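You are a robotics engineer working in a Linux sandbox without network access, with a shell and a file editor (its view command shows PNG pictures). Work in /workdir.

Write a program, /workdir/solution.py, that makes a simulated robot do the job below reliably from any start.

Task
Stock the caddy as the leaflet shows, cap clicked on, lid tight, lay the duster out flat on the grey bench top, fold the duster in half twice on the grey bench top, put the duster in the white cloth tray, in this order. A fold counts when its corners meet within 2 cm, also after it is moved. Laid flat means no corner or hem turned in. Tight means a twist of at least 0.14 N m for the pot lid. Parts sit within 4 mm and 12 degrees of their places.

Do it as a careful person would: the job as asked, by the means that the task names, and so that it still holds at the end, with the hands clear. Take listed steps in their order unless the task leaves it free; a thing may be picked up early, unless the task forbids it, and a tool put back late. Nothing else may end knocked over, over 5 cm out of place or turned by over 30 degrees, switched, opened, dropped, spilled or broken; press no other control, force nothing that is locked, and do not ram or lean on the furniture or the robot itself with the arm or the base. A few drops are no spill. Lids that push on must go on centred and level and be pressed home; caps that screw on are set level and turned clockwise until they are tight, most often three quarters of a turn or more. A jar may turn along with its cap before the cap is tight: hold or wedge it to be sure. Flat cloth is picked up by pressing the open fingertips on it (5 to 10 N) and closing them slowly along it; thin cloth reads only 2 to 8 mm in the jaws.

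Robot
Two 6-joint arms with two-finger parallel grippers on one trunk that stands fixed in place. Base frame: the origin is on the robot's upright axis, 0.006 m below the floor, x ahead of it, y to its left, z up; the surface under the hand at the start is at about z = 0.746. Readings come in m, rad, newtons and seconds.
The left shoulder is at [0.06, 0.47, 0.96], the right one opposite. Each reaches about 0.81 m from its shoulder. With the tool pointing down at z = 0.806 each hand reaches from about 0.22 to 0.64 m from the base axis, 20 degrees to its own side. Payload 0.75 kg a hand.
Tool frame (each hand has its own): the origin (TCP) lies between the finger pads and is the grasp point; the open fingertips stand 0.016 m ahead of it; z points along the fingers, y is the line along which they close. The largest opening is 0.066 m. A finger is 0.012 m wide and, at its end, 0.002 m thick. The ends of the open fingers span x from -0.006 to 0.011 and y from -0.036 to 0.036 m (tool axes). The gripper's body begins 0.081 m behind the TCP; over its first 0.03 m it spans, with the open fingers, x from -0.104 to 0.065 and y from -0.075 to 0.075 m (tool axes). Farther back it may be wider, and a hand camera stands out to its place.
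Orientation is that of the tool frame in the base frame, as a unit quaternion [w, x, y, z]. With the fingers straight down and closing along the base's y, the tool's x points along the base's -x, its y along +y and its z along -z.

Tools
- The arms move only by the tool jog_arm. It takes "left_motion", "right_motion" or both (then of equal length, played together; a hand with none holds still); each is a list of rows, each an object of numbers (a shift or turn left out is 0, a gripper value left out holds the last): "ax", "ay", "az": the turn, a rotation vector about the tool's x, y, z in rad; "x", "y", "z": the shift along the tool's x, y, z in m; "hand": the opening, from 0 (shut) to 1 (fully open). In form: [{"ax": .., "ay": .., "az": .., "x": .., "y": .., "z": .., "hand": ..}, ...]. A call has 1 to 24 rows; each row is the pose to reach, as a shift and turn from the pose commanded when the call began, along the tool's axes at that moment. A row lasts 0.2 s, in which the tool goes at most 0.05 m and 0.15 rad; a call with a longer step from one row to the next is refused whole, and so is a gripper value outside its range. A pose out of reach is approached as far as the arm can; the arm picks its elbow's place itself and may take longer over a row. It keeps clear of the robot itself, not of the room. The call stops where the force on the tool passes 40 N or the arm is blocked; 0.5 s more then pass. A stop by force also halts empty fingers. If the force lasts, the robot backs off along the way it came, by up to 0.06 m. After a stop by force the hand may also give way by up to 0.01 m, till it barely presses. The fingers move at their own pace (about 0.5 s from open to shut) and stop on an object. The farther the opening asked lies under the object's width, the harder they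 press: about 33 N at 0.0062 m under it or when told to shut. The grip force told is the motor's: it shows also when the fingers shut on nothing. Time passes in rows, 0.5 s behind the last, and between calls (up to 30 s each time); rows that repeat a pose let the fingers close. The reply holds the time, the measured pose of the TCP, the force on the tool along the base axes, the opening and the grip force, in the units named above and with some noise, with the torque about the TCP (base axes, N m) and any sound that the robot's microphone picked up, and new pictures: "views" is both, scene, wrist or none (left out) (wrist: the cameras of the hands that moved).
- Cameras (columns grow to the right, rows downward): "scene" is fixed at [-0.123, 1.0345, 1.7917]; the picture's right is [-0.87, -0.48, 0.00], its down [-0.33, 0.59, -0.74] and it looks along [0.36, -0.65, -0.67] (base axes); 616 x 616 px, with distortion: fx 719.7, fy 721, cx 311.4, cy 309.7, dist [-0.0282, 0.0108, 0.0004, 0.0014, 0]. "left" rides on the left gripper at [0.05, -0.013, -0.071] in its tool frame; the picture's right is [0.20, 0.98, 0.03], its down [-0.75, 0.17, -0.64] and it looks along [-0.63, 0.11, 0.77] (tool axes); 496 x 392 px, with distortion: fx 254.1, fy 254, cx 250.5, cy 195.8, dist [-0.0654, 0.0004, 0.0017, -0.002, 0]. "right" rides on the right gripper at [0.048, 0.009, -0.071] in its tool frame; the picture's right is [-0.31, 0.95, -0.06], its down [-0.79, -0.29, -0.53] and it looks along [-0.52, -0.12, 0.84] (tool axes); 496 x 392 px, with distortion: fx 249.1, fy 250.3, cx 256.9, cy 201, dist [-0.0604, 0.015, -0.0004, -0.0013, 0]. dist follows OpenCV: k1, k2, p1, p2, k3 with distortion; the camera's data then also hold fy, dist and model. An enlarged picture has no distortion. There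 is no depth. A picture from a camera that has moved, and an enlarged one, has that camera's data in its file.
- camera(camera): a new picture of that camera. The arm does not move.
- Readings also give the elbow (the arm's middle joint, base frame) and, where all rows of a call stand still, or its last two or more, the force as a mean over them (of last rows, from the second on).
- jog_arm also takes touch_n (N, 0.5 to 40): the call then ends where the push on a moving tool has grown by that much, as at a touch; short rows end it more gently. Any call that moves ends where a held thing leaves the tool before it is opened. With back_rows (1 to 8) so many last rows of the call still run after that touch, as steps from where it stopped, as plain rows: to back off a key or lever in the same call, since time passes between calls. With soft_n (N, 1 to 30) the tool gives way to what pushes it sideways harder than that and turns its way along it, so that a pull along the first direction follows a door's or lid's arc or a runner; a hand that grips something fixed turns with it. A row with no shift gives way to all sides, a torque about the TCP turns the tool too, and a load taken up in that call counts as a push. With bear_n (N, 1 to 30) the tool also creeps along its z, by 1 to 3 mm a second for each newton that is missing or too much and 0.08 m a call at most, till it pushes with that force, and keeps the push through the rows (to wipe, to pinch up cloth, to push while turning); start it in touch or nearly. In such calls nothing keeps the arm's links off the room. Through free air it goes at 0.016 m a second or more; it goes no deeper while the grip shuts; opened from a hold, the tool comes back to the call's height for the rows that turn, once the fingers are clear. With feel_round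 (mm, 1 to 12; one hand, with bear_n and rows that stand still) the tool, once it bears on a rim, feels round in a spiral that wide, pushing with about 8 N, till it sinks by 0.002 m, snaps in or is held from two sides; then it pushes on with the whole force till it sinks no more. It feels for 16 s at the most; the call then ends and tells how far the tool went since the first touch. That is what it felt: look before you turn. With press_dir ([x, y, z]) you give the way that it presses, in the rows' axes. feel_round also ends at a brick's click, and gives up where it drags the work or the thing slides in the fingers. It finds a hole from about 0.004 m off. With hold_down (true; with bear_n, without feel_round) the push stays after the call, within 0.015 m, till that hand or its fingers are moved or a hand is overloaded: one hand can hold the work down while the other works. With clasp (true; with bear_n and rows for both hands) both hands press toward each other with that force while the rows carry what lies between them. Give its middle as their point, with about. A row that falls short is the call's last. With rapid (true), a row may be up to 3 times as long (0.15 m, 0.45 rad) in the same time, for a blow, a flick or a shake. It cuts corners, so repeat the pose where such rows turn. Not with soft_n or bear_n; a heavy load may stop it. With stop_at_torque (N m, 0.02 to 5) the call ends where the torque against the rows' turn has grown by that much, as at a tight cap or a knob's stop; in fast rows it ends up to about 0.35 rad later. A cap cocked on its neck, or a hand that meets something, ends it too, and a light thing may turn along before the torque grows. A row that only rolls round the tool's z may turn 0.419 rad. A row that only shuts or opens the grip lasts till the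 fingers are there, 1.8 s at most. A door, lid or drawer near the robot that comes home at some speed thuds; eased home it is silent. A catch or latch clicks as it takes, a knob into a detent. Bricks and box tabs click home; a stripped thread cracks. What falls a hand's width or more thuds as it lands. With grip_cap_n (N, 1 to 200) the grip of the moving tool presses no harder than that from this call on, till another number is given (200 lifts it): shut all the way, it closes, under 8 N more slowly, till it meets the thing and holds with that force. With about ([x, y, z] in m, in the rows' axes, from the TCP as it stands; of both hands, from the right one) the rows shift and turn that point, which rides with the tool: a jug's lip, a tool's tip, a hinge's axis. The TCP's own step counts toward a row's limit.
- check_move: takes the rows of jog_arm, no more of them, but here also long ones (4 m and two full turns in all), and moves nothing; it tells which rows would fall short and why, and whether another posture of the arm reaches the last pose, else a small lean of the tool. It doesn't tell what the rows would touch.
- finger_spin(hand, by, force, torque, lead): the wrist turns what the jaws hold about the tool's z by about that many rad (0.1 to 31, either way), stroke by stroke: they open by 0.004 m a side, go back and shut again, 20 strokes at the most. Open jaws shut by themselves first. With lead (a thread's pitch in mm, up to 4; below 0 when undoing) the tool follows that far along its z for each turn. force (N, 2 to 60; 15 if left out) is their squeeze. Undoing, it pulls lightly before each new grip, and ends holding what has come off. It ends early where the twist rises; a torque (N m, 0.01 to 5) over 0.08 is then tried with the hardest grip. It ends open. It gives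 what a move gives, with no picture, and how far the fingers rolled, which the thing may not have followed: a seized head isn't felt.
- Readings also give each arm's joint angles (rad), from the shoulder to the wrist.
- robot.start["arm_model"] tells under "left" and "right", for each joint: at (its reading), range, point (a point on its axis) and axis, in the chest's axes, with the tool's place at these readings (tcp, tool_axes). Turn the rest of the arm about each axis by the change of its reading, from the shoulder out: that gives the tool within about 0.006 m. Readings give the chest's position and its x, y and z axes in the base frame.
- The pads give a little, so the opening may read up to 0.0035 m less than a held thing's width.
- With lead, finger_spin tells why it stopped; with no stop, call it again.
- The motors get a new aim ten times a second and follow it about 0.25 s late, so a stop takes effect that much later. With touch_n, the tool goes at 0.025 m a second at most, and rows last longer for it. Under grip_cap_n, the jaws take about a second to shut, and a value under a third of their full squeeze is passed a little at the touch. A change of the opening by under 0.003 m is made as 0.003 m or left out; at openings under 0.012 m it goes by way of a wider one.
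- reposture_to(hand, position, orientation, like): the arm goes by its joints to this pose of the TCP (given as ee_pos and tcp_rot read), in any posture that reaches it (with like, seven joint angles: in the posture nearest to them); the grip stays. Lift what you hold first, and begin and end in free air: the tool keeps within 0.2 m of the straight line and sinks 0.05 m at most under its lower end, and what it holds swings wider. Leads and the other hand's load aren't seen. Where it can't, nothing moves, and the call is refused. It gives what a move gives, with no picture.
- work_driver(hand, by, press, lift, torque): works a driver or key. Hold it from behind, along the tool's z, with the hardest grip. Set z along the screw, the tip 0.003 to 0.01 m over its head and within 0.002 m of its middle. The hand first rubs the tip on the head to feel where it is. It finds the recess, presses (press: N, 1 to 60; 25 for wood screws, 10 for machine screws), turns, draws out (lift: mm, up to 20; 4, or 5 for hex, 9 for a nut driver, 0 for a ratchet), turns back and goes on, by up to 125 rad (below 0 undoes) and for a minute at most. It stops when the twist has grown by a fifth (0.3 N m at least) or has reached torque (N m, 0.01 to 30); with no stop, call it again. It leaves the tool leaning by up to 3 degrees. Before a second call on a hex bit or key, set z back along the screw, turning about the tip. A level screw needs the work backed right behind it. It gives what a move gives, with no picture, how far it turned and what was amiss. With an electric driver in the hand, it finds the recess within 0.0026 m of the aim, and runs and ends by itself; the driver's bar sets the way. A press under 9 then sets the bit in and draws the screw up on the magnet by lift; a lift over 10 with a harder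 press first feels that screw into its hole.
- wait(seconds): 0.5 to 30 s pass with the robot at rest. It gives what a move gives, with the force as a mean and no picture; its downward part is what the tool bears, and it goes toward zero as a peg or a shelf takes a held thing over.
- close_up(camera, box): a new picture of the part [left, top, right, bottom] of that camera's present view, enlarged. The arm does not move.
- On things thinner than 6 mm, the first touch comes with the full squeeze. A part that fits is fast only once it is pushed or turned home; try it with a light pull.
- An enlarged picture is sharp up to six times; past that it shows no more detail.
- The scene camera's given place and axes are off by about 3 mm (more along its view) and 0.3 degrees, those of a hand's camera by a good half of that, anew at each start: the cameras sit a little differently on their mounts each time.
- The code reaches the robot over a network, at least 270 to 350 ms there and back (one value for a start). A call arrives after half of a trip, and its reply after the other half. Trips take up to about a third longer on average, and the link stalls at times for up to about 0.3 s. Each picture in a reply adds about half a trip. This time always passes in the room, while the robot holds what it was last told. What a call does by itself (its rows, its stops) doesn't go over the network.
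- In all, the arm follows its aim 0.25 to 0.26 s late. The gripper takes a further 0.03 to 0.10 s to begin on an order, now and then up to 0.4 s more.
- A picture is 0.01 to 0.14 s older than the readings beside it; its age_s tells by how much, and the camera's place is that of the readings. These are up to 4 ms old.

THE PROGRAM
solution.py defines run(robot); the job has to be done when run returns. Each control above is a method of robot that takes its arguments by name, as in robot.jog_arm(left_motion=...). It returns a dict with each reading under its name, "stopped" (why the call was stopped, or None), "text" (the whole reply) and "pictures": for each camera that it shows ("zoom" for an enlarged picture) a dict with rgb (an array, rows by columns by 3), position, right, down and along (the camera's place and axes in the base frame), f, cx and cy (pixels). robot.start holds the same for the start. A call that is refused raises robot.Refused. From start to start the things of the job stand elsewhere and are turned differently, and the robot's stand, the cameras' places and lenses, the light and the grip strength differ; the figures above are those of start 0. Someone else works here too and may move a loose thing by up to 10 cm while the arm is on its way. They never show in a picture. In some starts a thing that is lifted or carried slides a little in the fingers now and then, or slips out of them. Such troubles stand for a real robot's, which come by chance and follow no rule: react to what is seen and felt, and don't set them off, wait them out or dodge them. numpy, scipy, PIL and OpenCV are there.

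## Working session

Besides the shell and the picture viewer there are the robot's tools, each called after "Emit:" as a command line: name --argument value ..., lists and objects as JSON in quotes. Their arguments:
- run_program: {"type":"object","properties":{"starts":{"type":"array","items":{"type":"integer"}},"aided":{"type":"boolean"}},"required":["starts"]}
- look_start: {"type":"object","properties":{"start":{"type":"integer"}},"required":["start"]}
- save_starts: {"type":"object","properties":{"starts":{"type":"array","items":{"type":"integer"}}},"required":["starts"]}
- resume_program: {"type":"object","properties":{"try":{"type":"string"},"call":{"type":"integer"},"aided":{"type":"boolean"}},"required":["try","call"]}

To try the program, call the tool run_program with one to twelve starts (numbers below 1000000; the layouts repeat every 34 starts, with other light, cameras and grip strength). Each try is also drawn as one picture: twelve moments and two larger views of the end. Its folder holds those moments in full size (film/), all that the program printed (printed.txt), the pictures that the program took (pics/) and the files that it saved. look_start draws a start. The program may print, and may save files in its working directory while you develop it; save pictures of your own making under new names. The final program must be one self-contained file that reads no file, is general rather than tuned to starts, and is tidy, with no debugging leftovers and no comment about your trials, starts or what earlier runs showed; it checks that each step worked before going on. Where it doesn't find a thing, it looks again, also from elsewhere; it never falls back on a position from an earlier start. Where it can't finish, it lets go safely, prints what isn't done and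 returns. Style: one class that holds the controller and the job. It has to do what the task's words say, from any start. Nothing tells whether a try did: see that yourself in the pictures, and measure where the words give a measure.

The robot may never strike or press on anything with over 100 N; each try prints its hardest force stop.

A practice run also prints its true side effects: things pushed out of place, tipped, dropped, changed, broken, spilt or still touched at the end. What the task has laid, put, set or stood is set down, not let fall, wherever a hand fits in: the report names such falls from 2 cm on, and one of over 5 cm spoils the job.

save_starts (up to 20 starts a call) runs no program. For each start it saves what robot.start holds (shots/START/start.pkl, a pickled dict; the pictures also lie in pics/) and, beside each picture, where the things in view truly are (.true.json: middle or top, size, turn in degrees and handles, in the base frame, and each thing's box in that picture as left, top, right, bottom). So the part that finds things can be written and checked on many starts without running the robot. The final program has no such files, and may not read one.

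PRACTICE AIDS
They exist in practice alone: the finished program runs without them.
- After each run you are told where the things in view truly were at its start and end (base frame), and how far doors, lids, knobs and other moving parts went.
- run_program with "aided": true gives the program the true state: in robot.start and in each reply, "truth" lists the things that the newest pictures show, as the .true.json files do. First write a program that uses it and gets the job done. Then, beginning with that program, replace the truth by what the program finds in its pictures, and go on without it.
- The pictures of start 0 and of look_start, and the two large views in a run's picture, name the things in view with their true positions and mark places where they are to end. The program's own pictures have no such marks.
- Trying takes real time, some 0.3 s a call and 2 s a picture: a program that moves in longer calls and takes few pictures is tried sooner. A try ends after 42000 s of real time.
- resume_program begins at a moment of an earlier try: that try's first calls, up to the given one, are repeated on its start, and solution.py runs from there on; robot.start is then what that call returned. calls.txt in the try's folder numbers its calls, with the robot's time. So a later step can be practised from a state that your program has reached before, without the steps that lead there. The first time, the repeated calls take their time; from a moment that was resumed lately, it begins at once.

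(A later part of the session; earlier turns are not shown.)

```bash
cd /workdir && cat src/30_control.py src/35_plan.py src/40_look.py dev/harness.py tmp/x1.py tmp/x2.py
```

```text
class Job:
    """The controller of both arms and the job that they do."""

    def __init__(self, robot):
        self.robot = robot
        self.now = dict(robot.start)
        pictures = robot.start["pictures"]
        self.wide = dict(pictures)
        self.grey = {name: np.full(3, 155.0) for name in pictures}
        self.scene_frame = camera_pose(pictures["scene"])
        self.q = {hand: self.read_joints(hand) for hand in HANDS}
        self.aim = {hand: self.q[hand] - GRAVITY_LAG for hand in HANDS}
        self.lag = {hand: {1: GRAVITY_LAG - FRICTION_LAG, -1: GRAVITY_LAG + FRICTION_LAG} for hand in HANDS}
        self.stand = {hand: np.eye(4) for hand in HANDS}
        self.zero = {hand: np.zeros(6) for hand in HANDS}
        self.mount = {hand: inverse(self.tool(hand)) @ camera_pose(pictures[hand]) for hand in HANDS}
        self.level = BENCH_HEIGHT
        self.place = {}
        self.held = {hand: None for hand in HANDS}
        self.stocked = set()

    # ------------------------------------------------------------ readings

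    def call(self, control, **arguments):
        reply = getattr(self.robot, control)(**arguments)
        self.now.update(reply)
        for hand in HANDS:
            if hand + "_ee_pos" in reply:
                self.q[hand] = self.read_joints(hand)
        return reply

    def read_joints(self, hand):
        """The joint readings, sharpened by the tool's position, which is told more finely."""
        q = np.array(self.now[hand + "_joint angles"])[JOINTS]
        rates = point_rates(hand, q)
        miss = np.array(self.now[hand + "_ee_pos"]) - forward(hand, q)[:3, 3]
        return q + rates.T @ np.linalg.solve(rates @ rates.T + 0.1 * np.eye(3), miss)

    def tool(self, hand, q=None):
        """Where the tool truly is, now or at these joint readings."""
        return self.stand[hand] @ forward(hand, (self.q[hand] if q is None else q) + self.zero[hand])

    def posture(self, hand, tool):
        """The joint readings at which the tool truly has this pose."""
        return backward(hand, inverse(self.stand[hand]) @ tool) - self.zero[hand]

    def width(self, hand):
        return self.now[hand + "_grip_width"]

    def force(self, hand):
        return np.array(self.now[hand + "_wrist_force"])

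    # ------------------------------------------------------------ motion

    def lead(self, hand, path):
        """Aims that run ahead of a joint path by what friction will hold each joint back."""
        path = np.array(path)
        lag = np.clip(self.q[hand] - self.aim[hand], self.lag[hand][1], self.lag[hand][-1])
        anchor, aims = self.q[hand].copy(), []
        for q in path:
            moved = np.abs(q - anchor) > 0.0006
            lag = np.where(moved, np.where(q > anchor, self.lag[hand][1], self.lag[hand][-1]), lag)
            anchor = np.where(moved, q, anchor)
            aims.append(q - lag)
        return np.array(aims)

    def play(self, aims, widths=None, **options):
        """Send joint aims for one or both arms as rows; gives the last reply."""
        count = max(len(path) for path in aims.values())
        frames = {hand: [forward(hand, q) for q in [self.aim[hand], *path] + [path[-1]] * (count - len(path))]
                  for hand, path in aims.items()}
        rows = {hand: [] for hand in aims}
        for i in range(count):
            steps = [six_of(inverse(path[i]) @ path[i + 1]) for path in frames.values()]
            pieces = int(max(max(length(step[:3]) / 0.148, length(step[3:]) / 0.049) for step in steps)) + 1
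            for hand, path in frames.items():
                opening = (widths or {}).get(hand)
                opening = opening if opening is None else np.broadcast_to(opening, count)[i]
                rows[hand] += [(between(path[i], path[i + 1], (k + 1) / pieces), opening) for k in range(pieces)]
        origin = {hand: path[0] for hand, path in frames.items()}
        total = len(next(iter(rows.values())))
        for chunk in np.array_split(np.arange(total), -(-total // 24)):
            motions = {}
            for hand in aims:
                motions[hand + "_motion"] = [self.row(inverse(origin[hand]) @ rows[hand][i][0], rows[hand][i][1])
                                             for i in chunk]
                origin[hand] = rows[hand][chunk[-1]][0]
            reply = self.call("jog_arm", **motions, **options)
            if reply["stopped"]:
                break
        for hand, path in aims.items():
            self.aim[hand] = self.q[hand] - GRAVITY_LAG if reply["stopped"] else np.array(path[-1])
        return reply

    @staticmethod
    def row(step, opening=None):
        row = dict(zip(("ax", "ay", "az", "x", "y", "z"), map(float, six_of(step))))
        if opening is not None:
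            row["hand"] = float(np.clip(opening / OPENING, 0, 1))
        return row

    def follow(self, paths, widths=None, **options):
        """Move one or both arms along joint paths."""
        return self.play({hand: self.lead(hand, path) for hand, path in paths.items()}, widths, **options)

    @staticmethod
    def eased(rows):
        """The parts of a way that its rows reach, with a soft start and end."""
        steps = np.r_[0.5, np.ones(max(0, int(np.ceil(rows - 1.25)))), 0.55, 0.2]
        return np.cumsum(steps) / steps.sum()

    def joint_path(self, hand, start, end, step=0.045):
        frames = [forward(hand, q) for q in np.linspace(start, end, 7)]
        moves = np.array([six_of(inverse(a) @ b) for a, b in zip(frames, frames[1:])])
        rows = max(6 * length(moves[:, :3]).max() / 0.14, 6 * length(moves[:, 3:]).max() / step,
                   np.abs(end - start).max() / 0.25)
        return [start + part * (end - start) for part in self.eased(rows)]

    def straight_path(self, hand, start, end, step=0.02):
        move = six_of(inverse(start) @ end)
        rows = max(length(move[:3]) / 0.12, length(move[3:]) / step)
        return [self.posture(hand, between(start, end, part)) for part in self.eased(rows)]

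    def swing_to(self, goals):
        return self.follow({hand: self.joint_path(hand, self.q[hand], q) for hand, q in goals.items()})

    def slide(self, hand, goal, step=0.02, width=None, **options):
        return self.follow({hand: self.straight_path(hand, self.tool(hand), goal, step)}, {hand: width}, **options)

    def settle(self, hand, goal, point=(0.0, 0.0, 0.0), within=0.0006, tries=6):
        """Work a point of the tool onto its goal, learning each joint's friction on the way."""
        for attempt in range(tries):
            tool, before = self.tool(hand), self.q[hand]
            miss = carry(goal, point) - carry(tool, point)
            askew = length(turn_vector(tool[:3, :3].T @ goal[:3, :3])) > 15 * within and attempt < 2
            if length(miss * [1, 1, 0.5]) < within and not askew:
                break
            change = self.posture(hand, goal) - before
            change[3:] *= askew & (np.abs(change[3:]) > 0.003)
            rates = point_rates(hand, before + self.zero[hand], point)
            change[:3] = np.linalg.solve(rates[:, :3].T @ rates[:, :3] + 2e-4 * np.eye(3),
                                         rates[:, :3].T @ (miss - rates[:, 3:] @ change[3:]))
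            self.follow({hand: [before + change]})
            lag = self.q[hand] - self.aim[hand]
            for joint in np.flatnonzero(np.abs(change) > 0.0006):
                way = 1 if change[joint] > 0 else -1
                self.lag[hand][way][joint] += np.clip(0.8 * (lag[joint] - self.lag[hand][way][joint]), -0.006, 0.006)

    def clearance(self, tool):
        return tool[2, 3] - self.level - 0.12 - 1.8 * max(0, tool[0, 3] - 0.55)

    def travel(self, hand, q):
        self.swing_to({hand: q})

    # ------------------------------------------------------------ cameras

    def camera_frame(self, camera):
        return self.scene_frame if camera == "scene" else self.tool(camera) @ self.mount[camera]

    def wide_pixels(self, camera, points, frame=None):
        """Where points show in a camera's plain picture."""
        wide = self.wide[camera]
        seen = carry(inverse(self.camera_frame(camera) if frame is None else frame), points)
        slopes = np.clip(seen[:, :2] / np.maximum(seen[:, 2:], 1e-3), -1.5, 1.5)
        slopes *= 1 + wide.get("dist", [0.0])[0] * (slopes ** 2).sum(1, keepdims=True)
        return slopes * wide["f"] + [wide["cx"], wide["cy"]]

    def look(self, camera, points=None, margin=6):
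        """A new view of a camera: all of it, or enlarged on some points."""
        if points is None:
            picture = self.call("camera", camera=camera)["pictures"][camera]
        else:
            size = np.array(self.wide[camera]["rgb"].shape[1::-1])
            pixels = np.clip(self.wide_pixels(camera, points), 0, size)
            half = np.clip(np.ptp(pixels, axis=0) / 2 + margin, size / 12, size / 2 - 1)
            middle = np.clip((pixels.min(0) + pixels.max(0)) / 2, half, size - 1 - half)
            box = [int(value) for value in np.r_[middle - half, middle + half]]
            picture = self.call("close_up", camera=camera, box=box)["pictures"]["zoom"]
        return make_view(picture, self.camera_frame(camera), self.grey[camera])

    def balance(self, camera, centre):
        """Take a camera's white balance from the bench round a place."""
        view = make_view(self.wide[camera], camera_pose(self.wide[camera]), np.ones(3))
        colours = sample(view["image"], project(view, level_grid(centre, 0.25, 0.01))).reshape(-1, 3)
        value = colours.mean(1)
        plain = colours[(value > 0.55 * np.percentile(value, 85)) & (np.ptp(colours, axis=1) < 0.38 * value)]
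        if len(plain) > 50:
            self.grey[camera] = np.median(plain, 0)

    def gaze(self, hand):
        """The direction, in tool axes, in which the hand's camera sees past the fingers."""
        tips = unit(TIP * UP - self.mount[hand][:3, 3])
        return about_y(0.2) @ unit(tips * [1, 0, 1])

    def viewing_pose(self, hand, target, rotation, distance):
        return pose(rotation, target - rotation @ (self.gaze(hand) * distance + self.mount[hand][:3, 3]))

    def arm_spine(self, hand, q):
        """Points along an arm, with the radius that it has there."""
        elbow, tool = arm_frames(hand, q + self.zero[hand])
        wrist, body = carry(tool, [[0, 0, -HAND_LENGTH], [-0.02, 0, -0.1]])
        links = [(SHOULDER[hand] - 0.12 * UP, elbow, 0.06), (elbow, wrist, 0.055), (wrist, body, 0.09),
                 (body, tool[:3, 3], 0.045)]
        return np.vstack([np.c_[np.linspace(a, b, 7), np.full(7, radius)] for a, b, radius in links])

    def hidden(self, hand, q, points):
        """The share of some points that an arm would hide from the scene camera."""
        spine = self.arm_spine(hand, q)
        gaps = segment_gap(spine[:, None, :3], self.scene_frame[:3, 3], np.asarray(points)[None])
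        return (gaps < spine[:, 3:]).any(0).mean()

    def resting_posture(self, hand, points=None, away_from=None):
        """A raised posture near the present one that hides little and leaves room for the other arm."""
        options = []
        for inward, reach in itertools.product(np.arange(-1.75, 0.6, 0.25), (0.22, 0.34, 0.46)):
            way = SENSE[hand] * inward
            q = backward(hand, pose(pointing_down(way), SHOULDER[hand] + reach * heading(way) + 0.11 * UP))
            cost = 0.02 * np.abs(q - self.q[hand])[:3].sum()
            if points is not None:
                cost += self.hidden(hand, q, points)
            if away_from is not None:
                spine = self.arm_spine(hand, q)
                cost += 20 * max(0.0, 0.2 - (length(spine[:, None, :3] - away_from).min(1) - spine[:, 3]).min())
            options.append((cost, q))
        return min(options, key=lambda option: option[0])[1]

    # ------------------------------------------------------------ calibration

    def caddy_corners(self, frame=None, margin=0.0):
        frame = self.place["caddy"] if frame is None else frame
        return carry(frame, box_corners(np.array(CADDY_SIZE) + [2 * margin, 2 * margin, 0]))

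    def search_caddy(self, camera):
        """The caddy's pose as a camera sees it, with the fit's information, or None."""
        view = self.look(camera)
        grid = level_grid(np.array([0.45, 0.0, self.level + CADDY_SIZE[2]]), 0.9, 0.004)[:, 90:-90]
        chart = sample(np.minimum(tint(view, "blue"), 1), project(view, grid))
        tried = []
        for _, top in match_pattern(chart, grid, caddy_pattern, 0.125, np.arange(72) * np.pi / 36):
            guess = shifted(top, -CADDY_SIZE[2] * UP)
            if any(np.abs(self.caddy_corners(guess) - corners).max() < 0.05 for corners in tried):
                continue
            tried.append(self.caddy_corners(guess))
            frame, shares, information = align_caddy(self.look(camera, self.caddy_corners(guess, 0.015)), guess)
            if shares[0] > 0.55 and frame[2, 2] > 0.98:
                return frame, information
            if len(tried) == 4:
                break
        return None

    def find_caddy(self):
        """Find the caddy, and level the scene camera and take the bench's height by it."""
        area = level_grid(np.array([0.45, 0.1, self.level]), 0.5, 0.05)[:, 6:-5].reshape(-1, 3)
        for points in (area, area[area[:, 1] > 0.2], area[area[:, 1] < 0.2]):
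            self.swing_to({hand: self.resting_posture(hand, points) for hand in HANDS})
            found = self.search_caddy("scene")
            if found:
                break
        else:
            raise RuntimeError("the caddy was not found")
        seen, information = inverse(self.scene_frame) @ found[0], found[1]
        told = camera_pose(self.wide["scene"])
        root = np.linalg.cholesky(information).T

        def unpack(x):
            return told @ nudge(x[:6]), pose(about_z(bearing(found[0][:, 0]) + x[6]), found[0][:3, 3] + x[7:])

        def misfit(x):
            camera, caddy = unpack(x)
            return np.r_[root @ six_of(inverse(camera @ seen) @ caddy), x[:3] / 0.004, x[3:6] / 0.003]

        self.scene_frame, self.place["caddy"] = unpack(least_squares(misfit, np.zeros(10), x_scale=0.003).x)
        self.level = self.place["caddy"][2, 3]

    def calibration_postures(self, hand, count):
        """Raised postures, as unlike each other as can be, from which the hand sees the caddy."""
        random = np.random.default_rng(0)
        target = carry(self.place["caddy"], CADDY_SIZE[2] * UP)
        way, far = bearing(target - SHOULDER[hand]), length(flat(target - SHOULDER[hand]))
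        blocker = self.arm_spine(OTHER[hand], self.q[OTHER[hand]])
        options = []
        for _ in range(2500):
            rotation = pointing_down(way + random.uniform(-1.7, 1.7), random.uniform(0, 1.2),
                                     way + random.uniform(-2.2, 2.2))
            tool = self.viewing_pose(hand, target, rotation, random.uniform(0.3, max(0.5, far - 0.2)))
            q = self.posture(hand, tool)
            eye = carry(tool, self.mount[hand][:3, 3])
            if (joint_room(q) > 0.12 and abs(q[3]) < 1.3 and abs(q[5]) < 1.9 and unit(eye - target)[2] > 0.42
                    and self.clearance(tool) > 0.07 and tool[2, 3] > self.level + 0.21
                    and (segment_gap(blocker[:, :3], eye, target) > blocker[:, 3] + 0.05).all()):
                options.append(q)
        if len(options) < count:
            return []
        options = np.array(options)
        spread = options * [2.0, 2.0, 1.5, 1.0, 1.5, 0.8]
        chosen = [length(options - self.q[hand]).argmin()]
        while len(chosen) < count:
            chosen.append(length(spread[:, None] - spread[chosen]).min(1).argmax())
        tour = [chosen.pop(0)]
        while chosen:
            tour.append(chosen.pop(np.abs(options[chosen] - options[tour[-1]]).max(1).argmin()))
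        return options[tour]

    def calibrate(self, hand):
        """Find how an arm stands, where its joints' zeros lie and how its camera sits."""
        mount, sightings = self.mount[hand], []
        spread = np.array([0.005, 0.005, 0.02, 0.008, 0.008, 0.004, 0.008, 0.008, 0.05, 0.04, 0.05,
                           0.002, 0.002, 0.002, 0.0015, 0.0015, 0.002])

        def adopt(x):
            x = x * spread
            self.stand[hand] = shifted(hinge(turn(x[:3]), SHOULDER[hand]), x[3:6])
            self.zero[hand], self.mount[hand] = np.r_[0.0, x[6:11]], mount @ nudge(x[11:])

        def misfit(x):
            adopt(x)
            return np.concatenate([root @ six_of(inverse(self.tool(hand, q) @ self.mount[hand] @ seen) @ caddy)
                                   for q, seen, root, caddy in sightings] + [x])

        x = np.zeros(len(spread))
        for q in self.calibration_postures(hand, 7):
            self.travel(hand, q)
            view = self.look(hand, self.caddy_corners(), 14 if len(sightings) > 1 else 34)
            frame, shares, information = align_caddy(view, self.place["caddy"])
            self.note('calib', hand, shares, (frame - self.place["caddy"])[:3, 3] * 1000)  #D
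            if shares[0] > 0.55:
                doubt = np.linalg.inv(information) + np.diag([5e-4] * 3 + [2e-4] * 3) ** 2
                sightings.append((self.q[hand], inverse(view["frame"]) @ frame,
                                  np.linalg.cholesky(np.linalg.inv(doubt)).T, self.place["caddy"]))
                x = least_squares(misfit, x, max_nfev=5).x
                adopt(x)
        self.note('calibrated', hand, len(sightings), np.degrees(self.zero[hand]), x, np.abs(misfit(x)[:-17]).max(initial=0))  #D
        return len(sightings) >= 4

import pickle, time, os, traceback
np.set_printoptions(suppress=True, linewidth=220, precision=2)
TRUE = dict(caddy='care caddy', can='spray can', pot='grease pot', oil='oil bottle', brush='wire brush', rod='brass rod', stone='polishing stone', cap='can cap', lid='pot lid', duster='duster', tray='white cloth tray', rest='tool rest', bench='grey bench top', leaflet='leaflet')
class Dev(Job):
    def __init__(self, robot, state=None):
        self.log = []; self.n = 0; self.truth = {t['name']: t for t in robot.start.get('truth', [])}; self.t0 = time.time()
        if state is None: Job.__init__(self, robot)
        else:
            self.__dict__.update(pickle.load(open(state, 'rb'))); self.robot = robot; self.now.update(robot.start)
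    def call(self, control, **k):
        t = time.time(); aim = {h: self.aim[h].copy() for h in HANDS}
        r = Job.call(self, control, **k); self.n += 1
        self.truth.update({t['name']: t for t in r.get('truth', [])})
        e = dict(n=self.n, control=control, args=k, reply={a: b for a, b in r.items() if a != 'pictures'}, real=time.time() - t, aim=aim, tool={h: self.tool(h) for h in HANDS}, q=dict(self.q))
        if 'camera' in k: e['frame'] = self.camera_frame(k['camera']); e['grey'] = self.grey[k['camera']]
        self.log.append(e)
        extra = [l for l in r['text'].split('\n') if not l.startswith(('time', 'left_', 'right_', 'chest', 'left joints', 'right joints')) and 'of its own' not in l and l.strip()]
        if extra or r['stopped']: self.note('   >>', control, r['stopped'], '|', ' / '.join(extra))
        return r
    def note(self, *a):
        with open('notes.txt', 'a') as f: print(f"[{self.n} {self.now.get('time')}]", *[round(float(x), 4) if isinstance(x, (float, np.floating)) else x for x in a], file=f)
    def mark(self, name):
        d = {k: v for k, v in self.__dict__.items() if k not in ('robot', 'log', 't0')}; d['now'] = {k: v for k, v in self.now.items() if k != 'pictures'}
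        pickle.dump(d, open(f'state_{self.n}_{name}.pkl', 'wb')); self.note('MARK', name, 'real', round(time.time() - self.t0), 'cpu', round(time.process_time()))
    def done(self): pickle.dump(self.log, open('log.pkl', 'wb'))
def run(robot):
    job = Dev(robot, globals().get('STATE'))
    try: experiment(job)
    except Exception: job.note(traceback.format_exc()); print(traceback.format_exc()[-600:])
    finally: job.done()
def experiment(j):
    c=(j.tool('left')[:3,3]+j.tool('right')[:3,3])/2; c=np.array([c[0]+.15,c[1],j.level])
    for cam in j.wide: j.balance(cam,c)
    j.find_caddy(); print('caddy',j.place['caddy'][:3,3]*1000,np.degrees(bearing(j.place['caddy'][:,0])),j.truth['care caddy'])
    for h in ('right','left'):
        j.calibrate(h)
        if h=='right': j.swing_to({h:j.resting_posture(h,away_from=j.caddy_corners())})
    j.mark('cal')
    h='left';rng=np.random.default_rng(1)
    for i in range(8):
        T=pose(pointing_down(rng.uniform(-1,.3),rng.uniform(0,.5)),[rng.uniform(.3,.55),rng.uniform(.15,.4),j.level+.14])
        j.travel(h,j.posture(h,shifted(T,.06*UP)));j.slide(h,T);e=[(j.tool(h)-T)[:3,3]*1000];n=j.n
        j.settle(h,T,within=.0004)
        j.note(*e,*[(l['tool'][h]-T)[:3,3]*1000 for l in j.log[n:]],np.degrees(six_of(inverse(T)@j.tool(h))[:3]))
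        T=shifted(T,-.015*UP);j.slide(h,T,.004);j.note('   down',(j.tool(h)-T)[:3,3]*1000,j.lag[h][1]*1000,j.lag[h][-1]*1000)
    # shape of the hand
    eye=j.scene_frame[:3,3];P=np.array([.42,.3,1.0]);v=unit(P-eye);z=unit(np.cross(v,UP));z*=np.sign(z[0])
    for y in (v,np.cross(z,v)):
        best=max([pose(np.array([np.cross(s*y,z),s*y,z]).T,P+.1*z) for s in (1,-1)],key=lambda T:joint_room(j.posture(h,T)*[1,1,1,0,1,1]))
        j.note(j.posture(h,best));j.travel(h,j.posture(h,best));j.settle(h,best,tries=2)
        for w in (.066,.014):
            j.play({h:[j.aim[h]]},{h:w});j.look('scene',carry(best,box_corners((.22,.22,-.2))+[0,0,.02]));j.look('scene',carry(best,box_corners((.07,.07,-.06))+[0,0,.02]));j.look(h);j.note(j.width(h))
STATE='/workdir/runs/006_start3/state_33_cal.pkl'
def experiment(j):
    h='left'
    T=pose(pointing_down(-.3,.1),[.42,.12,j.level+.15]);j.travel(h,j.posture(h,T))
    def show(tag,q0): j.note(tag,np.round((j.q[h]-q0)*1e3,1),'lag',np.round((j.q[h]-j.aim[h])*1e3,1),j.force(h))
    for i in range(3): q0=j.q[h];j.call('wait',seconds=.5);show('wait',q0)
    for i in range(4): q0=j.q[h];j.play({h:[j.aim[h]]});show('zero',q0)
    for jt,st,n in ((0,.0015,7),(0,-.0015,8),(2,.004,7),(2,-.004,8)):
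        for i in range(n): q0=j.q[h];j.play({h:[j.aim[h]+st*np.eye(6)[jt]]});show(f'j{jt} {st}',q0)
    for i in range(2): q0=j.q[h];j.call('wait',seconds=.5);show('wait',q0)
    for i in range(2): q0=j.q[h];j.play({h:[j.aim[h]]*8});show('zero8',q0)
    r=j.call('check_move',left_motion=[dict(z=.0)]);r=j.call('check_move',left_motion=[dict(x=-.5)])
    F=forward(h,j.aim[h]);v=turn_vector(F[:3,:3]);qq=[np.cos(length(v)/2),*(unit(v)*np.sin(length(v)/2))]
    q0=j.q[h];j.call('reposture_to',hand=h,position=list(map(float,F[:3,3])),orientation=list(map(float,qq)));show('repost',q0)
    T=pose(pointing_down(-.6,0),[.43,.13,j.level+.03]);j.slide(h,T,width=0.0);j.settle(h,T,tries=2)
    for sg in (1,-1):
      for i in range(11):
        j.play({h:[backward(h,shifted(forward(h,j.aim[h]),-.003*UP*sg))]});j.note('push',(j.tool(h)[:3,3]-[.43,.13,j.level])*1e3,np.round((j.q[h]-j.aim[h])*1e3,1),j.force(h))
    j.slide(h,shifted(T,.02*UP));j.slide(h,T,.005)
    def st(tag): j.note(tag,(j.tool(h)[:3,3]-[.43,.13,j.level])*1e3,j.force(h))
    st('pre');j.call('jog_arm',left_motion=[dict(z=.004*i) for i in range(1,10)],touch_n=5);st('touch')
    j.call('wait',seconds=1);st('wait')
    for i in range(8): j.call('jog_arm',left_motion=[dict(z=-.003)]);st('up')
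    j.call('jog_arm',left_motion=[dict(z=0)]*12,bear_n=15);st('bear')
    j.call('wait',seconds=1);st('wait')
    for i in range(8): j.call('jog_arm',left_motion=[dict(z=-.003)]);st('up')
```

View /workdir/start0/pics/000_scene.png

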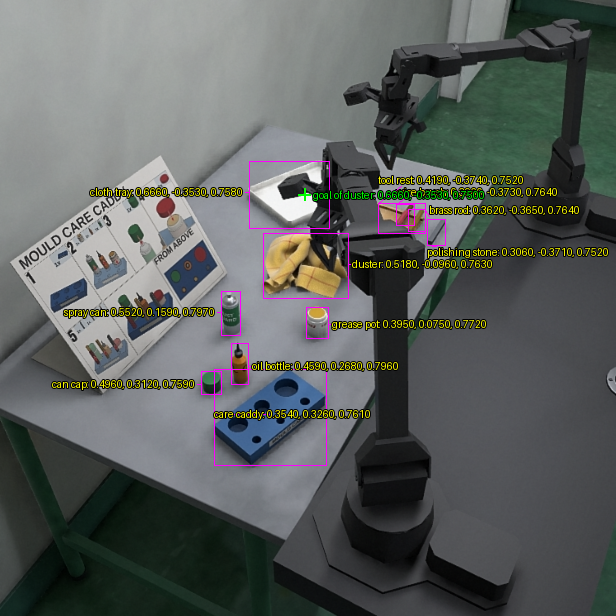

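```bash
cd /workdir && cat tmp/tab.py && python3 tmp/tab.py | head -80; cat tmp/mont.py; ls shots/3 shots/3/pics; cat runs/006_start3/notes.txt | head -40
```

```text
import json,glob,numpy as np
rows={}
for i in range(34):
    d={}
    for c in ('scene','left','right'):
        t=json.load(open(f'shots/{i}/pics/000_{c}.true.json'))['things']
        d.update({x['name']:x for x in t})
    s=f'{i:2d} '
    z0=d['care caddy']['foot_top_z'][0]
    for n,k in [('care caddy','cad'),('spray can','can'),('grease pot','pot'),('oil bottle','oil'),('can cap','cap'),('pot lid','lid'),('wire brush','br'),('brass rod','rod'),('polishing stone','st'),('duster','du'),('cloth tray','tray'),('tool rest','rest')]:
        x=d.get(n)
        if x is None: s+=f'{k}:-- '; continue
        c=x['centre']; s+=f"{k} {c[0]*100:.0f},{c[1]*100:.0f}"
        if k in('cad','tray','rest'): s+=f"@{x['yaw']:.0f}"
        if k in('br','rod','st'): s+=f"z{(c[2]-z0)*1000:.0f}"
        s+=' '
    b=d.get('grey bench top'); s+=f"z0 {z0} "+(f"B {b['top'][:2]} {b['yaw']}" if b else '')
    print(s)
    for n,x in d.items(): rows.setdefault(n,set()).add(tuple(x.get('size',[])))
for n in rows: print(n,rows[n])
for i in range(34):
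    c=json.load(open(f'shots/{i}/pics/000_scene.json')); print(i,np.round(c['position'],2),round(c['f']),end=' | ')
 0 cad 35,33@-105 can 55,16 pot 40,8 oil 46,27 cap 50,31 lid 37,-13 br 40,-37z18 rod 36,-36z18 st 31,-37z6 du 52,-10 tray 67,-35@-114 rest 42,-37@-91 z0 0.746 B [0.581, -0.058] -87.0
 1 cad 51,21@-91 can 39,39 pot 38,13 oil 54,40 cap 35,-1 lid 38,-12 br 39,-29z19 rod 35,-27z18 st 30,-29z14 du 55,-7 tray 53,-42@-106 rest 35,-24@-104 z0 0.746 
 2 cad 54,12@73 can 28,24 pot 56,26 oil 49,31 cap 33,7 lid 30,-6 br 34,-41z14 rod 31,-42z18 st 27,-43z14 du 46,-12 tray 55,-37@-108 rest 30,-39@-116 z0 0.734 B [0.556, -0.123] -91.0
 3 cad 56,25@-86 can 46,28 pot 32,14 oil 42,42 cap 30,30 lid 60,8 br 37,-39z19 rod 33,-40z18 st 29,-41z13 du 52,-8 tray 66,-36@-108 rest 36,-41@-22 z0 0.738 
 4 cad 42,35@-98 can 46,16 pot 43,50 oil 54,15 cap 33,13 lid 40,11 br 40,-33z13 rod 36,-31z16 st 32,-30z12 du 50,-2 tray:-- rest 35,-37@-141 z0 0.735 B [0.583, -0.006] -87.0
 5 cad 59,26@-99 can 50,24 pot 33,1 oil 43,24 cap 42,8 lid 52,6 br 34,-47z17 rod 30,-45z15 st 27,-42z15 du 46,-17 tray:-- rest 33,-41@-133 z0 0.748 B [0.573, -0.142] -96.0
 6 cad 53,33@-65 can 43,22 pot 33,17 oil 65,-2 cap 31,2 lid 53,7 br 41,-36z19 rod 37,-37z17 st 32,-38z6 du 53,-14 tray 62,-45@-113 rest 41,-34@-94 z0 0.741 B [0.605, -0.113] -89.0
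 7 cad 52,15@-134 can 29,6 pot 48,36 oil 30,-6 cap 35,15 lid 40,-6 br 41,-43z19 rod 35,-46z18 st 31,-47z6 du 56,-13 tray:-- rest 40,-42@-69 z0 0.731 B [0.61, -0.132] -90.0
 8 cad 51,29@-72 can 31,44 pot 40,46 oil 26,18 cap 33,29 lid 37,17 br 41,-39z13 rod 36,-40z17 st 32,-40z18 du 48,-4 tray:-- rest:-- z0 0.737 B [0.566, -0.018] -83.0
 9 cad 52,26@-4 can 48,7 pot 34,16 oil 54,4 cap 67,-2 lid 44,-3 br 40,-43z15 rod 36,-41z18 st 32,-40z13 du 52,-22 tray 61,-50@-108 rest 38,-38@-156 z0 0.746 B [0.616, -0.187] -89.0
10 cad 54,24@-79 can 43,24 pot 36,6 oil 43,-2 cap 31,12 lid 42,31 br 40,-35z16 rod 36,-35z18 st 31,-37z6 du 50,-13 tray 63,-35@-72 rest 38,-31@-64 z0 0.736 B [0.57, -0.095] -85.0
11 cad 56,29@-86 can 35,33 pot 40,18 oil 41,7 cap 43,28 lid 56,14 br 35,-28z19 rod 29,-30z18 st 24,-30z6 du 43,-3 tray 49,-42@-117 rest 32,-26@-57 z0 0.745 B [0.553, -0.052] -96.0
12 cad 50,30@55 can 32,36 pot 31,21 oil 29,29 cap 34,16 lid 28,-6 br 34,-34z19 rod 37,-33z18 st 28,-34z15 du 48,-3 tray:-- rest 35,-31@-58 z0 0.74 B [0.583, -0.016] -89.0
13 cad 55,35@61 can 48,22 pot 39,15 oil 38,40 cap 34,24 lid 40,27 br 36,-24z20 rod 32,-27z18 st 27,-27z18 du 51,-3 tray 54,-27@-77 rest 33,-28@-82 z0 0.745 B [0.563, 0.019] -92.0
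14 cad 58,27@-97 can 36,10 pot 34,-7 oil 47,5 cap 61,7 lid 31,17 br 39,-42z19 rod 35,-43z18 st 29,-43z6 du 50,-11 tray 62,-37@-115 rest 37,-41@-35 z0 0.748 B [0.6, -0.11] -89.0
15 cad 64,26@-103 can 35,-10 pot 57,12 oil 55,41 cap 41,22 lid 45,11 br 32,-43z19 rod 42,-41z18 st 37,-42z18 du 56,-13 tray 63,-42@-135 rest 38,-42@-61 z0 0.748 B [0.622, -0.092] -91.0
16 cad 61,26@-85 can 37,16 pot 32,37 oil 65,2 cap 45,19 lid 37,-4 br 38,-39z19 rod 33,-38z17 st 29,-37z6 du 52,-8 tray:-- rest 39,-36@-94 z0 0.739 B [0.604, -0.064] -93.0
17 cad 45,42@-176 can 34,30 pot 42,6 oil 58,21 cap 52,18 lid 34,-1 br 38,-41z13 rod 34,-40z16 st 29,-38z12 du 51,-10 tray 61,-38@-95 rest 34,-46@-137 z0 0.737 B [0.559, -0.054] -87.0
18 cad 68,26@-112 can 39,28 pot 51,34 oil 43,12 cap 62,11 lid 41,37 br 40,-22z19 rod 36,-21z15 st 32,-20z6 du 56,-10 tray:-- rest 40,-26@-82 z0 0.731 B [0.625, -0.054] -97.0
19 cad 58,29@-71 can 30,22 pot 34,31 oil 58,49 cap 45,22 lid 35,-0 br 40,-39z19 rod 36,-37z18 st 32,-35z6 du 55,1 tray:-- rest 40,-37@-147 z0 0.747 B [0.595, -0.015] -87.0
20 cad 56,21@-123 can 68,18 pot 37,14 oil 37,9 cap 50,41 lid 37,0 br 38,-37z19 rod 34,-33z18 st 28,-34z18 du 53,-0 tray 54,-34@-98 rest 33,-34@-94 z0 0.744 B [0.593, -0.059] -94.0
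21 cad 56,38@-98 can 38,35 pot 31,36 oil 24,39 cap 61,9 lid 35,18 br 39,-29z19 rod 35,-30z18 st 31,-33z6 du 49,-10 tray:-- rest 38,-27@-64 z0 0.746 B [0.576, -0.066] -85.0
22 cad 50,31@93 can 62,25 pot 34,-8 oil 51,10 cap 38,6 lid 30,30 br 38,-32z16 rod 34,-31z18 st 30,-29z14 du 53,-8 tray 65,-28@-120 rest 33,-33@-144 z0 0.738 B [0.573, -0.041] -88.0
23 cad 55,24@-105 can 53,7 pot 32,30 oil 30,2 cap 40,1 lid 51,39 br 43,-41z14 rod 38,-41z17 st 33,-41z6 du 54,-11 tray:-- rest 37,-34@-138 z0 0.732 B [0.601, -0.057] -84.0
24 cad 55,24@-66 can 36,16 pot 38,-2 oil 34,23 cap 45,2 lid 55,8 br 36,-42z18 rod 31,-43z14 st 27,-43z6 du 50,-10 tray:-- rest 38,-41@-125 z0 0.733 B [0.595, -0.101] -95.0
25 cad 52,25@-74 can 38,37 pot 30,7 oil 37,-14 cap 42,2 lid 33,24 br 43,-45z18 rod 38,-44z16 st 34,-43z6 du 49,-8 tray:-- rest:-- z0 0.732 B [0.595, -0.076] -84.0
26 cad 15,71@11 can 49,59 pot 23,42 oil 37,55 cap:-- lid 39,25 br 50,20z15 rod 48,16z18 st 45,13z18 du 46,42 tray 66,24@-50 rest 50,14@-64 z0 0.738 
27 cad 60,37@89 can 59,12 pot 50,13 oil 41,25 cap 37,45 lid 33,-5 br 39,-23z13 rod 35,-25z14 st 28,-28z6 du 50,-5 tray 60,-34@-83 rest 38,-29@-84 z0 0.736 B [0.59, -0.047] -92.0
28 cad 52,24@-115 can 30,-6 pot 56,8 oil 37,29 cap 39,3 lid 33,20 br 36,-38z19 rod 32,-38z17 st 28,-36z18 du 51,-15 tray 60,-38@-98 rest 35,-34@-98 z0 0.737 B [0.581, -0.076] -91.0
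29 cad 50,47@77 can 60,23 pot 61,10 oil 40,23 cap 35,14 lid 43,34 br 36,-20z19 rod 33,-18z18 st 28,-18z18 du 49,-1 tray 55,-37@-124 rest 34,-16@-94 z0 0.748 B [0.567, 0.013] -93.0
30 cad 50,23@65 can 32,22 pot 56,3 oil 37,14 cap 35,-4 lid 45,2 br 40,-39z19 rod 36,-38z16 st 32,-36z13 du 57,-16 tray:-- rest 37,-42@-80 z0 0.74 B [0.613, -0.119] -93.0
31 cad 62,19@-55 can 62,46 pot 42,19 oil 40,32 cap 47,11 lid 36,20 br 42,-24z19 rod 37,-24z18 st 31,-24z16 du 52,-8 tray:-- rest 38,-26@-72 z0 0.737 B [0.625, -0.055] -95.0
32 cad 56,16@-100 can 38,-9 pot 43,2 oil 46,36 cap 29,7 lid 58,39 br 39,-37z19 rod 35,-40z15 st 31,-39z15 du 53,-20 tray 62,-48@-112 rest 36,-34@-93 z0 0.743 B [0.596, -0.145] -90.0
33 cad 44,16@-99 can 58,14 pot 31,16 oil 52,33 cap 36,-2 lid 43,-0 br 32,-46z19 rod 28,-47z18 st 24,-48z18 du 47,-20 tray 59,-46@-110 rest 27,-49@-87 z0 0.731 B [0.546, -0.164] -95.0
care caddy {(0.19, 0.096, 0.03)}
spray can {(0.035, 0.035, 0.101)}
grease pot {(0.044, 0.044, 0.052)}
oil bottle {(0.028, 0.028, 0.1)}
wire brush {(0.014, 0.014, 0.112)}
brass rod {(0.012, 0.014, 0.11)}
polishing stone {(0.012, 0.012, 0.1)}
can cap {(0.035, 0.035, 0.027)}
pot lid {(0.047, 0.047, 0.012)}
duster {()}
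grey bench top {(1.18, 0.68)}
white cloth tray {(0.234, 0.184)}
tool rest {(0.08, 0.13, 0.012)}
cloth tray {(0.24, 0.19, 0.025)}
leaflet {(0.42, 0.193, 0.265)}
0 [-0.12  1.03  1.79] 720 | 1 [-0.06  0.76  2.06] 712 | 2 [-0.49 -1.21  2.17] 722 | 3 [0.19 0.89 1.52] 556 | 4 [0.16 0.86 1.63] 525 | 5 [0.1  0.69 2.15] 652 | 6 [-0.3   1.25  2.  ] 797 | 7 [0.13 0.52 1.81] 519 | 8 [0.09 0.11 2.02] 559 | 9 [0.04 0.56 2.17] 655 | 10 [ 0.18 -1.05  1.52] 489 | 11 [-0.03  1.16  2.33] 781 | 12 [0.2  0.93 1.58] 554 | 13 [0.16 0.97 1.54] 555 | 14 [0.03 1.02 1.84] 736 | 15 [-0.01  0.55  1.81] 505 | 16 [0.17 0.91 1.49] 568 | 17 [0.16 0.91 1.51] 552 | 18 [0.03 1.28 2.21] 774 | 19 [0.09 0.65 1.81] 495 | 20 [0.08 0.74 2.15] 649 | 21 [ 0.18 -1.14  1.31] 448 | 22 [-0.32  1.43  1.85] 781 | 23 [ 0.12 -0.93  1.61] 527 | 24 [0.17 0.81 2.1 ] 674 | 25 [ 0.04 -1.26  1.76] 646 | 26 [ 0.57 -0.3   1.86] 480 | 27 [0.17 0.92 1.5 ] 555 | 28 [0.02 0.82 2.06] 682 | 29 [-0.01  0.64  1.79] 527 | 30 [-0.09 -0.9   2.07] 606 | 31 [-0.04  0.82  2.01] 730 | 32 [-0.24  1.3   1.95] 821 | 33 [0.   1.26 2.13] 758 | import sys,cv2,numpy as np
def mont(files,out,cols=3,size=None,label=True):
    ims=[]
    for f in files:
        im=cv2.imread(f) if isinstance(f,str) else f
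        if size: 
            s=size/max(im.shape[:2]); im=cv2.resize(im,None,fx=s,fy=s,interpolation=cv2.INTER_AREA if s<1 else cv2.INTER_CUBIC)
        else: im=im.copy()
        if label and isinstance(f,str): cv2.putText(im,f.split('/')[-1][:-4],(3,14),0,0.45,(0,255,255),1)
        ims.append(im)
    H=max(i.shape[0] for i in ims);W=max(i.shape[1] for i in ims)
    cols=min(cols,len(ims))
    rows=(len(ims)+cols-1)//cols
    o=np.zeros((rows*H,cols*W,3),np.uint8)
    for k,im in enumerate(ims): o[k//cols*H:k//cols*H+im.shape[0],k%cols*W:k%cols*W+im.shape[1]]=im
    cv2.imwrite(out,o)
if __name__=='__main__':
    mont(sys.argv[4:],sys.argv[1],int(sys.argv[2]),int(sys.argv[3]) or None)
shots/3:
pics
start.pkl

shots/3/pics:
000_left.json
000_left.png
000_left.true.json
000_right.json
000_right.png
000_right.true.json
000_scene.json
000_scene.png
000_scene.true.json
[3 7.0]    >> camera None | taken
[6 11.1] calib right [1.] [-5.16 18.37 15.89]
[8 14.4] calib right [0.99] [1.53 0.3  2.56]
[10 19.6] calib right [0.99] [-2.91  3.17  2.63]
[12 23.6] calib right [0.91] [ 1.18 -0.11  0.92]
[14 28.3] calib right [0.93] [-0.22  2.64  1.59]
[16 31.9] calib right [0.9] [ 0.34 -0.87 -1.31]
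[18 35.1] calib right [0.96] [0.88 1.35 1.19]
[18 35.1] calibrated right 7 [ 0.    0.25  0.   -1.32  0.88  2.15] [-0.56 -1.15  0.57  1.27 -0.56 -0.21  0.54  0.   -0.46  0.38  0.75 -0.57 -0.5  -0.5   1.64 -1.41 -2.07] 4.3807
[21 43.3] calib left [0.99] [28.84  7.81 33.68]
[23 46.9] calib left [0.97] [-1.04  0.22  5.  ]
[25 49.7] calib left [1.] [ 0.82 -1.5   0.5 ]
[27 54.7] calib left [0.81] [-0.06 -0.49 -0.46]
[29 58.7] calib left [0.97] [ 0.5  -0.12  0.3 ]
[31 61.6] calib left [1.] [0.54 0.34 0.57]
[33 66.3] calib left [0.93] [-0.48  0.32  0.42]
[33 66.3] calibrated left 7 [ 0.   -0.13 -0.2  -4.54  0.11 -1.55] [ 1.13  0.82 -1.09  0.38 -0.97 -0.16 -0.29 -0.43 -1.58  0.05 -0.54  0.38  0.51  0.49 -0.38 -1.17  1.23] 2.5455
[33 66.3] MARK cal real 45 cpu 3
[41 78.0] [-2.37 -1.59 -1.88] [ 3.39 -0.41  6.98] [-3.61  0.46 -1.72] [1.08 0.64 0.79] [-0.87  0.12 -1.83] [ 1.2  -1.37  3.28] [-0.61 -0.8  -1.64] [0.33 0.84 0.68]
[42 80.1]    down [ 0.46  0.66 -0.63] [-5.   -4.48  1.75 -6.   -1.   -6.45] [ 2.76 12.   11.79  8.34  4.    7.  ]
[50 90.9] [-0.87  0.16 -2.29] [ 0.46  0.03 -1.5 ] [ 1.07  0.41 -1.46] [ 0.16 -0.58 -1.84] [-0.76  0.95 -2.7 ] [-0.12  1.16 -0.67] [-0.32  0.95 -0.24] [-0.17  0.19  1.01]
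[51 92.9]    down [-3.6  -3.02 -3.4 ] [-7.22 -4.48 -1.99 -6.   -1.   -4.03] [ 1.79 27.58 13.71  4.79  4.    3.82]
[59 102.9] [-2.47 -1.64 -2.91] [-0.88 -0.37 -0.8 ] [0.17 0.7  0.55] [ 0.15 -1.52 -1.16] [-1.81  0.55 -1.08] [ 0.08  2.2  -1.15] [1.44 1.04 0.44] [ 0.39 -0.22  0.04]
[60 105.0]    down [-1.4  -1.68  0.24] [-8.98  0.1   2.9  -6.   -1.   -4.03] [ 1.28 27.46 12.92  4.79  4.    3.82]
[64 111.2] [ 0.68 -1.23  2.35] [-0.23 -0.57  1.45] [-0.11 -0.35  0.14] [ 0.07  0.12 -0.03]
[65 113.2]    down [1.16 2.1  1.22] [-8.98 -1.9  -0.57 -7.44 -1.   -4.03] [ 3.73 27.46 12.92  4.79 11.13  3.82]
[71 121.1] [-0.01 -0.52  0.13] [-2.13  0.23 -0.22] [1.51 0.32 0.31] [-0.86 -0.99  2.43] [ 0.26  0.03 -0.58] [-0.26 -0.34  0.03]
[72 123.2]    down [-1.24 -0.75 -1.23] [-3.49 -3.79  0.69 -7.44  1.85 -5.48] [ 2.27 21.46 17.66  4.43  5.13  3.82]
[80 134.3] [ 0.34 -1.95 -0.28] [ 0.4  -1.32  1.04] [ 0.35  0.94 -0.82] [-0.2  -0.54 -0.02] [0.06 0.98 0.42] [ 2.59 -0.12  2.5 ] [ 1.19 -0.16  0.55] [-0.   -0.15  0.34]
[81 136.4]    down [-1.23  0.4  -0.56] [-2.82 -1.44 -2.14 -7.44  1.85 -5.48] [ 0.4  18.73 11.69  4.43  5.13  3.82]
[89 146.9] [-1.44  1.05 -0.99] [-0.86  1.45 -2.2 ] [ 1.03 -0.79 -0.33] [-1.25  0.52 -2.12] [-0.19 -1.75  0.52] [-0.71 -0.02 -0.3 ] [-0.59  0.45 -0.22] [ 0.75 -0.32 -0.19]
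[90 148.9]    down [ 1.5  -3.07  3.33] [-3.73  0.08  3.99 -7.44  1.85 -5.48] [ 4.06 21.46 17.15  4.43  5.13  3.82]
[93 154.7] [ 0.52 -0.58  1.26] [ 0.17  0.24 -0.22] [-0.02  0.15  0.  ]
[94 156.7]    down [-1.17 -2.93  0.79] [-3.9   0.74  3.32 -7.44  1.85 -4.  ] [ 4.06 21.46 17.15  2.51  5.13  3.82]
[94 156.7] [ 0.62  0.27  2.18 -1.94  1.23 -1.27]
[102 166.8]    >> camera None | taken
[102 166.8] 0.066
[106 169.8]    >> camera None | taken
[106 169.8] 0.0139
[106 169.8] [ 0.62  0.27  2.18 -1.94  1.23  0.3 ]
```

```bash
cd /workdir && python3 - <<'E'
import json
for i in range(34):
    d={}
    for c in ('scene','left','right'):
        t=json.load(open(f'shots/{i}/pics/000_{c}.true.json'))['things']
        d.update({x['name']:x for x in t})
    x=d['duster']; 
    if i<2: print(x)
    print(i,[[round(v*1000) for v in c] for c in x['own_corners']],x.get('lies_open'),round((x['top_z']-d['care caddy']['foot_top_z'][0])*1000))
E
python3 - <<'E'
import json,cv2,numpy as np,sys
sys.path.insert(0,'/workdir/tmp')
from mont import mont
ims=[]
for i in range(34):
    best=None
    for c in ('scene','left','right'):
        t=json.load(open(f'/workdir/shots/{i}/pics/000_{c}.true.json'))['things']
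        for x in t:
            if x['name']=='duster':
                b=x['box'];im=cv2.imread(f'/workdir/shots/{i}/pics/000_{c}.png');cr=im[max(0,b[1]-5):b[3]+5,max(0,b[0]-5):b[2]+5]
                hsv=cv2.cvtColor(cr,cv2.COLOR_BGR2HSV);n=((hsv[...,0]>12)&(hsv[...,0]<32)&(hsv[...,1]>90)).sum()
                if best is None or n>best[0]: best=(n,cr)
    ims.append(best[1])
mont(ims,'/workdir/tmp/a.png',7,200)
E
```

```text
{'name': 'duster', 'centre': [0.518, -0.096, 0.763], 'corners': [[0.632, -0.139, 0.752], [0.544, 0.026, 0.747], [0.414, -0.033, 0.747], [0.446, -0.16, 0.763]], 'top_z': 0.806, 'own_corners': [[0.414, -0.033, 0.747], [0.446, -0.16, 0.763], [0.577, -0.097, 0.747], [0.544, 0.026, 0.747]], 'lies_open': 0.3, 'box': [285, 90, 383, 231]}
0 [[414, -33, 747], [446, -160, 763], [577, -97, 747], [544, 26, 747]] 0.3 60
{'name': 'duster', 'centre': [0.554, -0.073, 0.764], 'corners': [[0.67, -0.122, 0.759], [0.597, 0.039, 0.747], [0.461, -0.004, 0.756], [0.477, -0.124, 0.765]], 'top_z': 0.801, 'own_corners': [[0.469, -0.009, 0.747], [0.477, -0.124, 0.765], [0.623, -0.083, 0.747], [0.597, 0.039, 0.747]], 'lies_open': 0.29, 'box': [305, 111, 429, 233]}
1 [[469, -9, 747], [477, -124, 765], [623, -83, 747], [597, 39, 747]] 0.29 55
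2 [[376, -62, 735], [371, -173, 737], [540, -132, 735], [522, -9, 741]] 0.27 65
3 [[454, -6, 739], [416, -115, 739], [597, -98, 739], [584, 37, 739]] 0.3 61
4 [[401, 16, 736], [420, -87, 751], [599, 5, 736], [515, 120, 736]] 0.36 52
5 [[348, -135, 749], [388, -242, 751], [538, -148, 749], [459, -51, 749]] 0.32 62
6 [[479, -66, 742], [455, -179, 756], [590, -144, 742], [596, -26, 761]] 0.24 68
7 [[438, -89, 732], [487, -194, 732], [644, -129, 732], [592, 0, 732]] 0.31 57
8 [[389, 1, 738], [392, -110, 738], [566, -27, 738], [480, 85, 738]] 0.33 55
9 [[453, -154, 747], [449, -283, 748], [601, -238, 747], [620, -137, 761]] 0.28 58
10 [[427, -69, 737], [423, -193, 744], [570, -126, 737], [545, -9, 737]] 0.28 68
11 [[340, 32, 746], [330, -66, 752], [518, -13, 746], [427, 72, 780]] 0.3 63
12 [[377, 9, 746], [415, -102, 741], [537, 10, 741], [463, 74, 741]] 0.27 66
13 [[444, 41, 746], [422, -66, 746], [574, -34, 746], [577, 74, 746]] 0.26 61
14 [[410, -66, 749], [437, -172, 763], [566, -103, 749], [547, 10, 756]] 0.24 61
15 [[488, -42, 749], [457, -160, 749], [616, -148, 749], [622, -29, 749]] 0.3 57
16 [[454, -2, 739], [435, -113, 751], [572, -96, 739], [566, 34, 739]] 0.3 61
17 [[420, -53, 737], [438, -172, 737], [585, -78, 737], [544, 25, 737]] 0.28 61
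18 [[514, -11, 734], [455, -128, 732], [632, -146, 732], [649, -21, 741]] 0.29 55
19 [[466, 67, 748], [468, -51, 761], [632, 4, 748], [581, 129, 748]] 0.29 58
20 [[478, 69, 745], [436, -30, 747], [598, -17, 745], [593, 99, 745]] 0.25 57
21 [[413, -51, 746], [409, -159, 746], [565, -84, 747], [543, 11, 752]] 0.27 60
22 [[414, -50, 746], [450, -151, 740], [617, -73, 739], [550, 45, 740]] 0.28 61
23 [[459, -37, 733], [445, -153, 736], [617, -122, 733], [621, -12, 739]] 0.27 60
24 [[404, -48, 738], [411, -162, 737], [569, -96, 734], [549, 19, 757]] 0.28 55
25 [[401, 5, 732], [403, -134, 732], [571, -84, 732], [519, 36, 732]] 0.29 58
26 [[348, 380, 738], [440, 315, 740], [496, 483, 738], [404, 539, 738]] 0.32 51
27 [[388, -7, 737], [417, -107, 750], [570, -56, 737], [544, 67, 737]] 0.27 56
28 [[451, -78, 738], [410, -173, 739], [593, -169, 738], [599, -54, 738]] 0.28 63
29 [[423, 68, 749], [394, -53, 749], [562, -31, 749], [582, 79, 754]] 0.27 60
30 [[479, -132, 741], [511, -239, 754], [650, -152, 741], [627, -35, 741]] 0.32 63
31 [[447, -25, 738], [443, -142, 738], [600, -78, 738], [559, 30, 738]] 0.3 63
32 [[493, -127, 744], [422, -215, 744], [615, -230, 744], [652, -130, 758]] 0.3 56
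33 [[426, -116, 732], [372, -218, 735], [529, -212, 732], [549, -76, 732]] 0.32 63Traceback (most recent call last):
  File "<stdin>", line 12, in <module>
cv2.error: OpenCV(4.12.0) /io/opencv/modules/imgproc/src/color.cpp:199: error: (-215:Assertion failed) !_src.empty() in function 'cvtColor'
```

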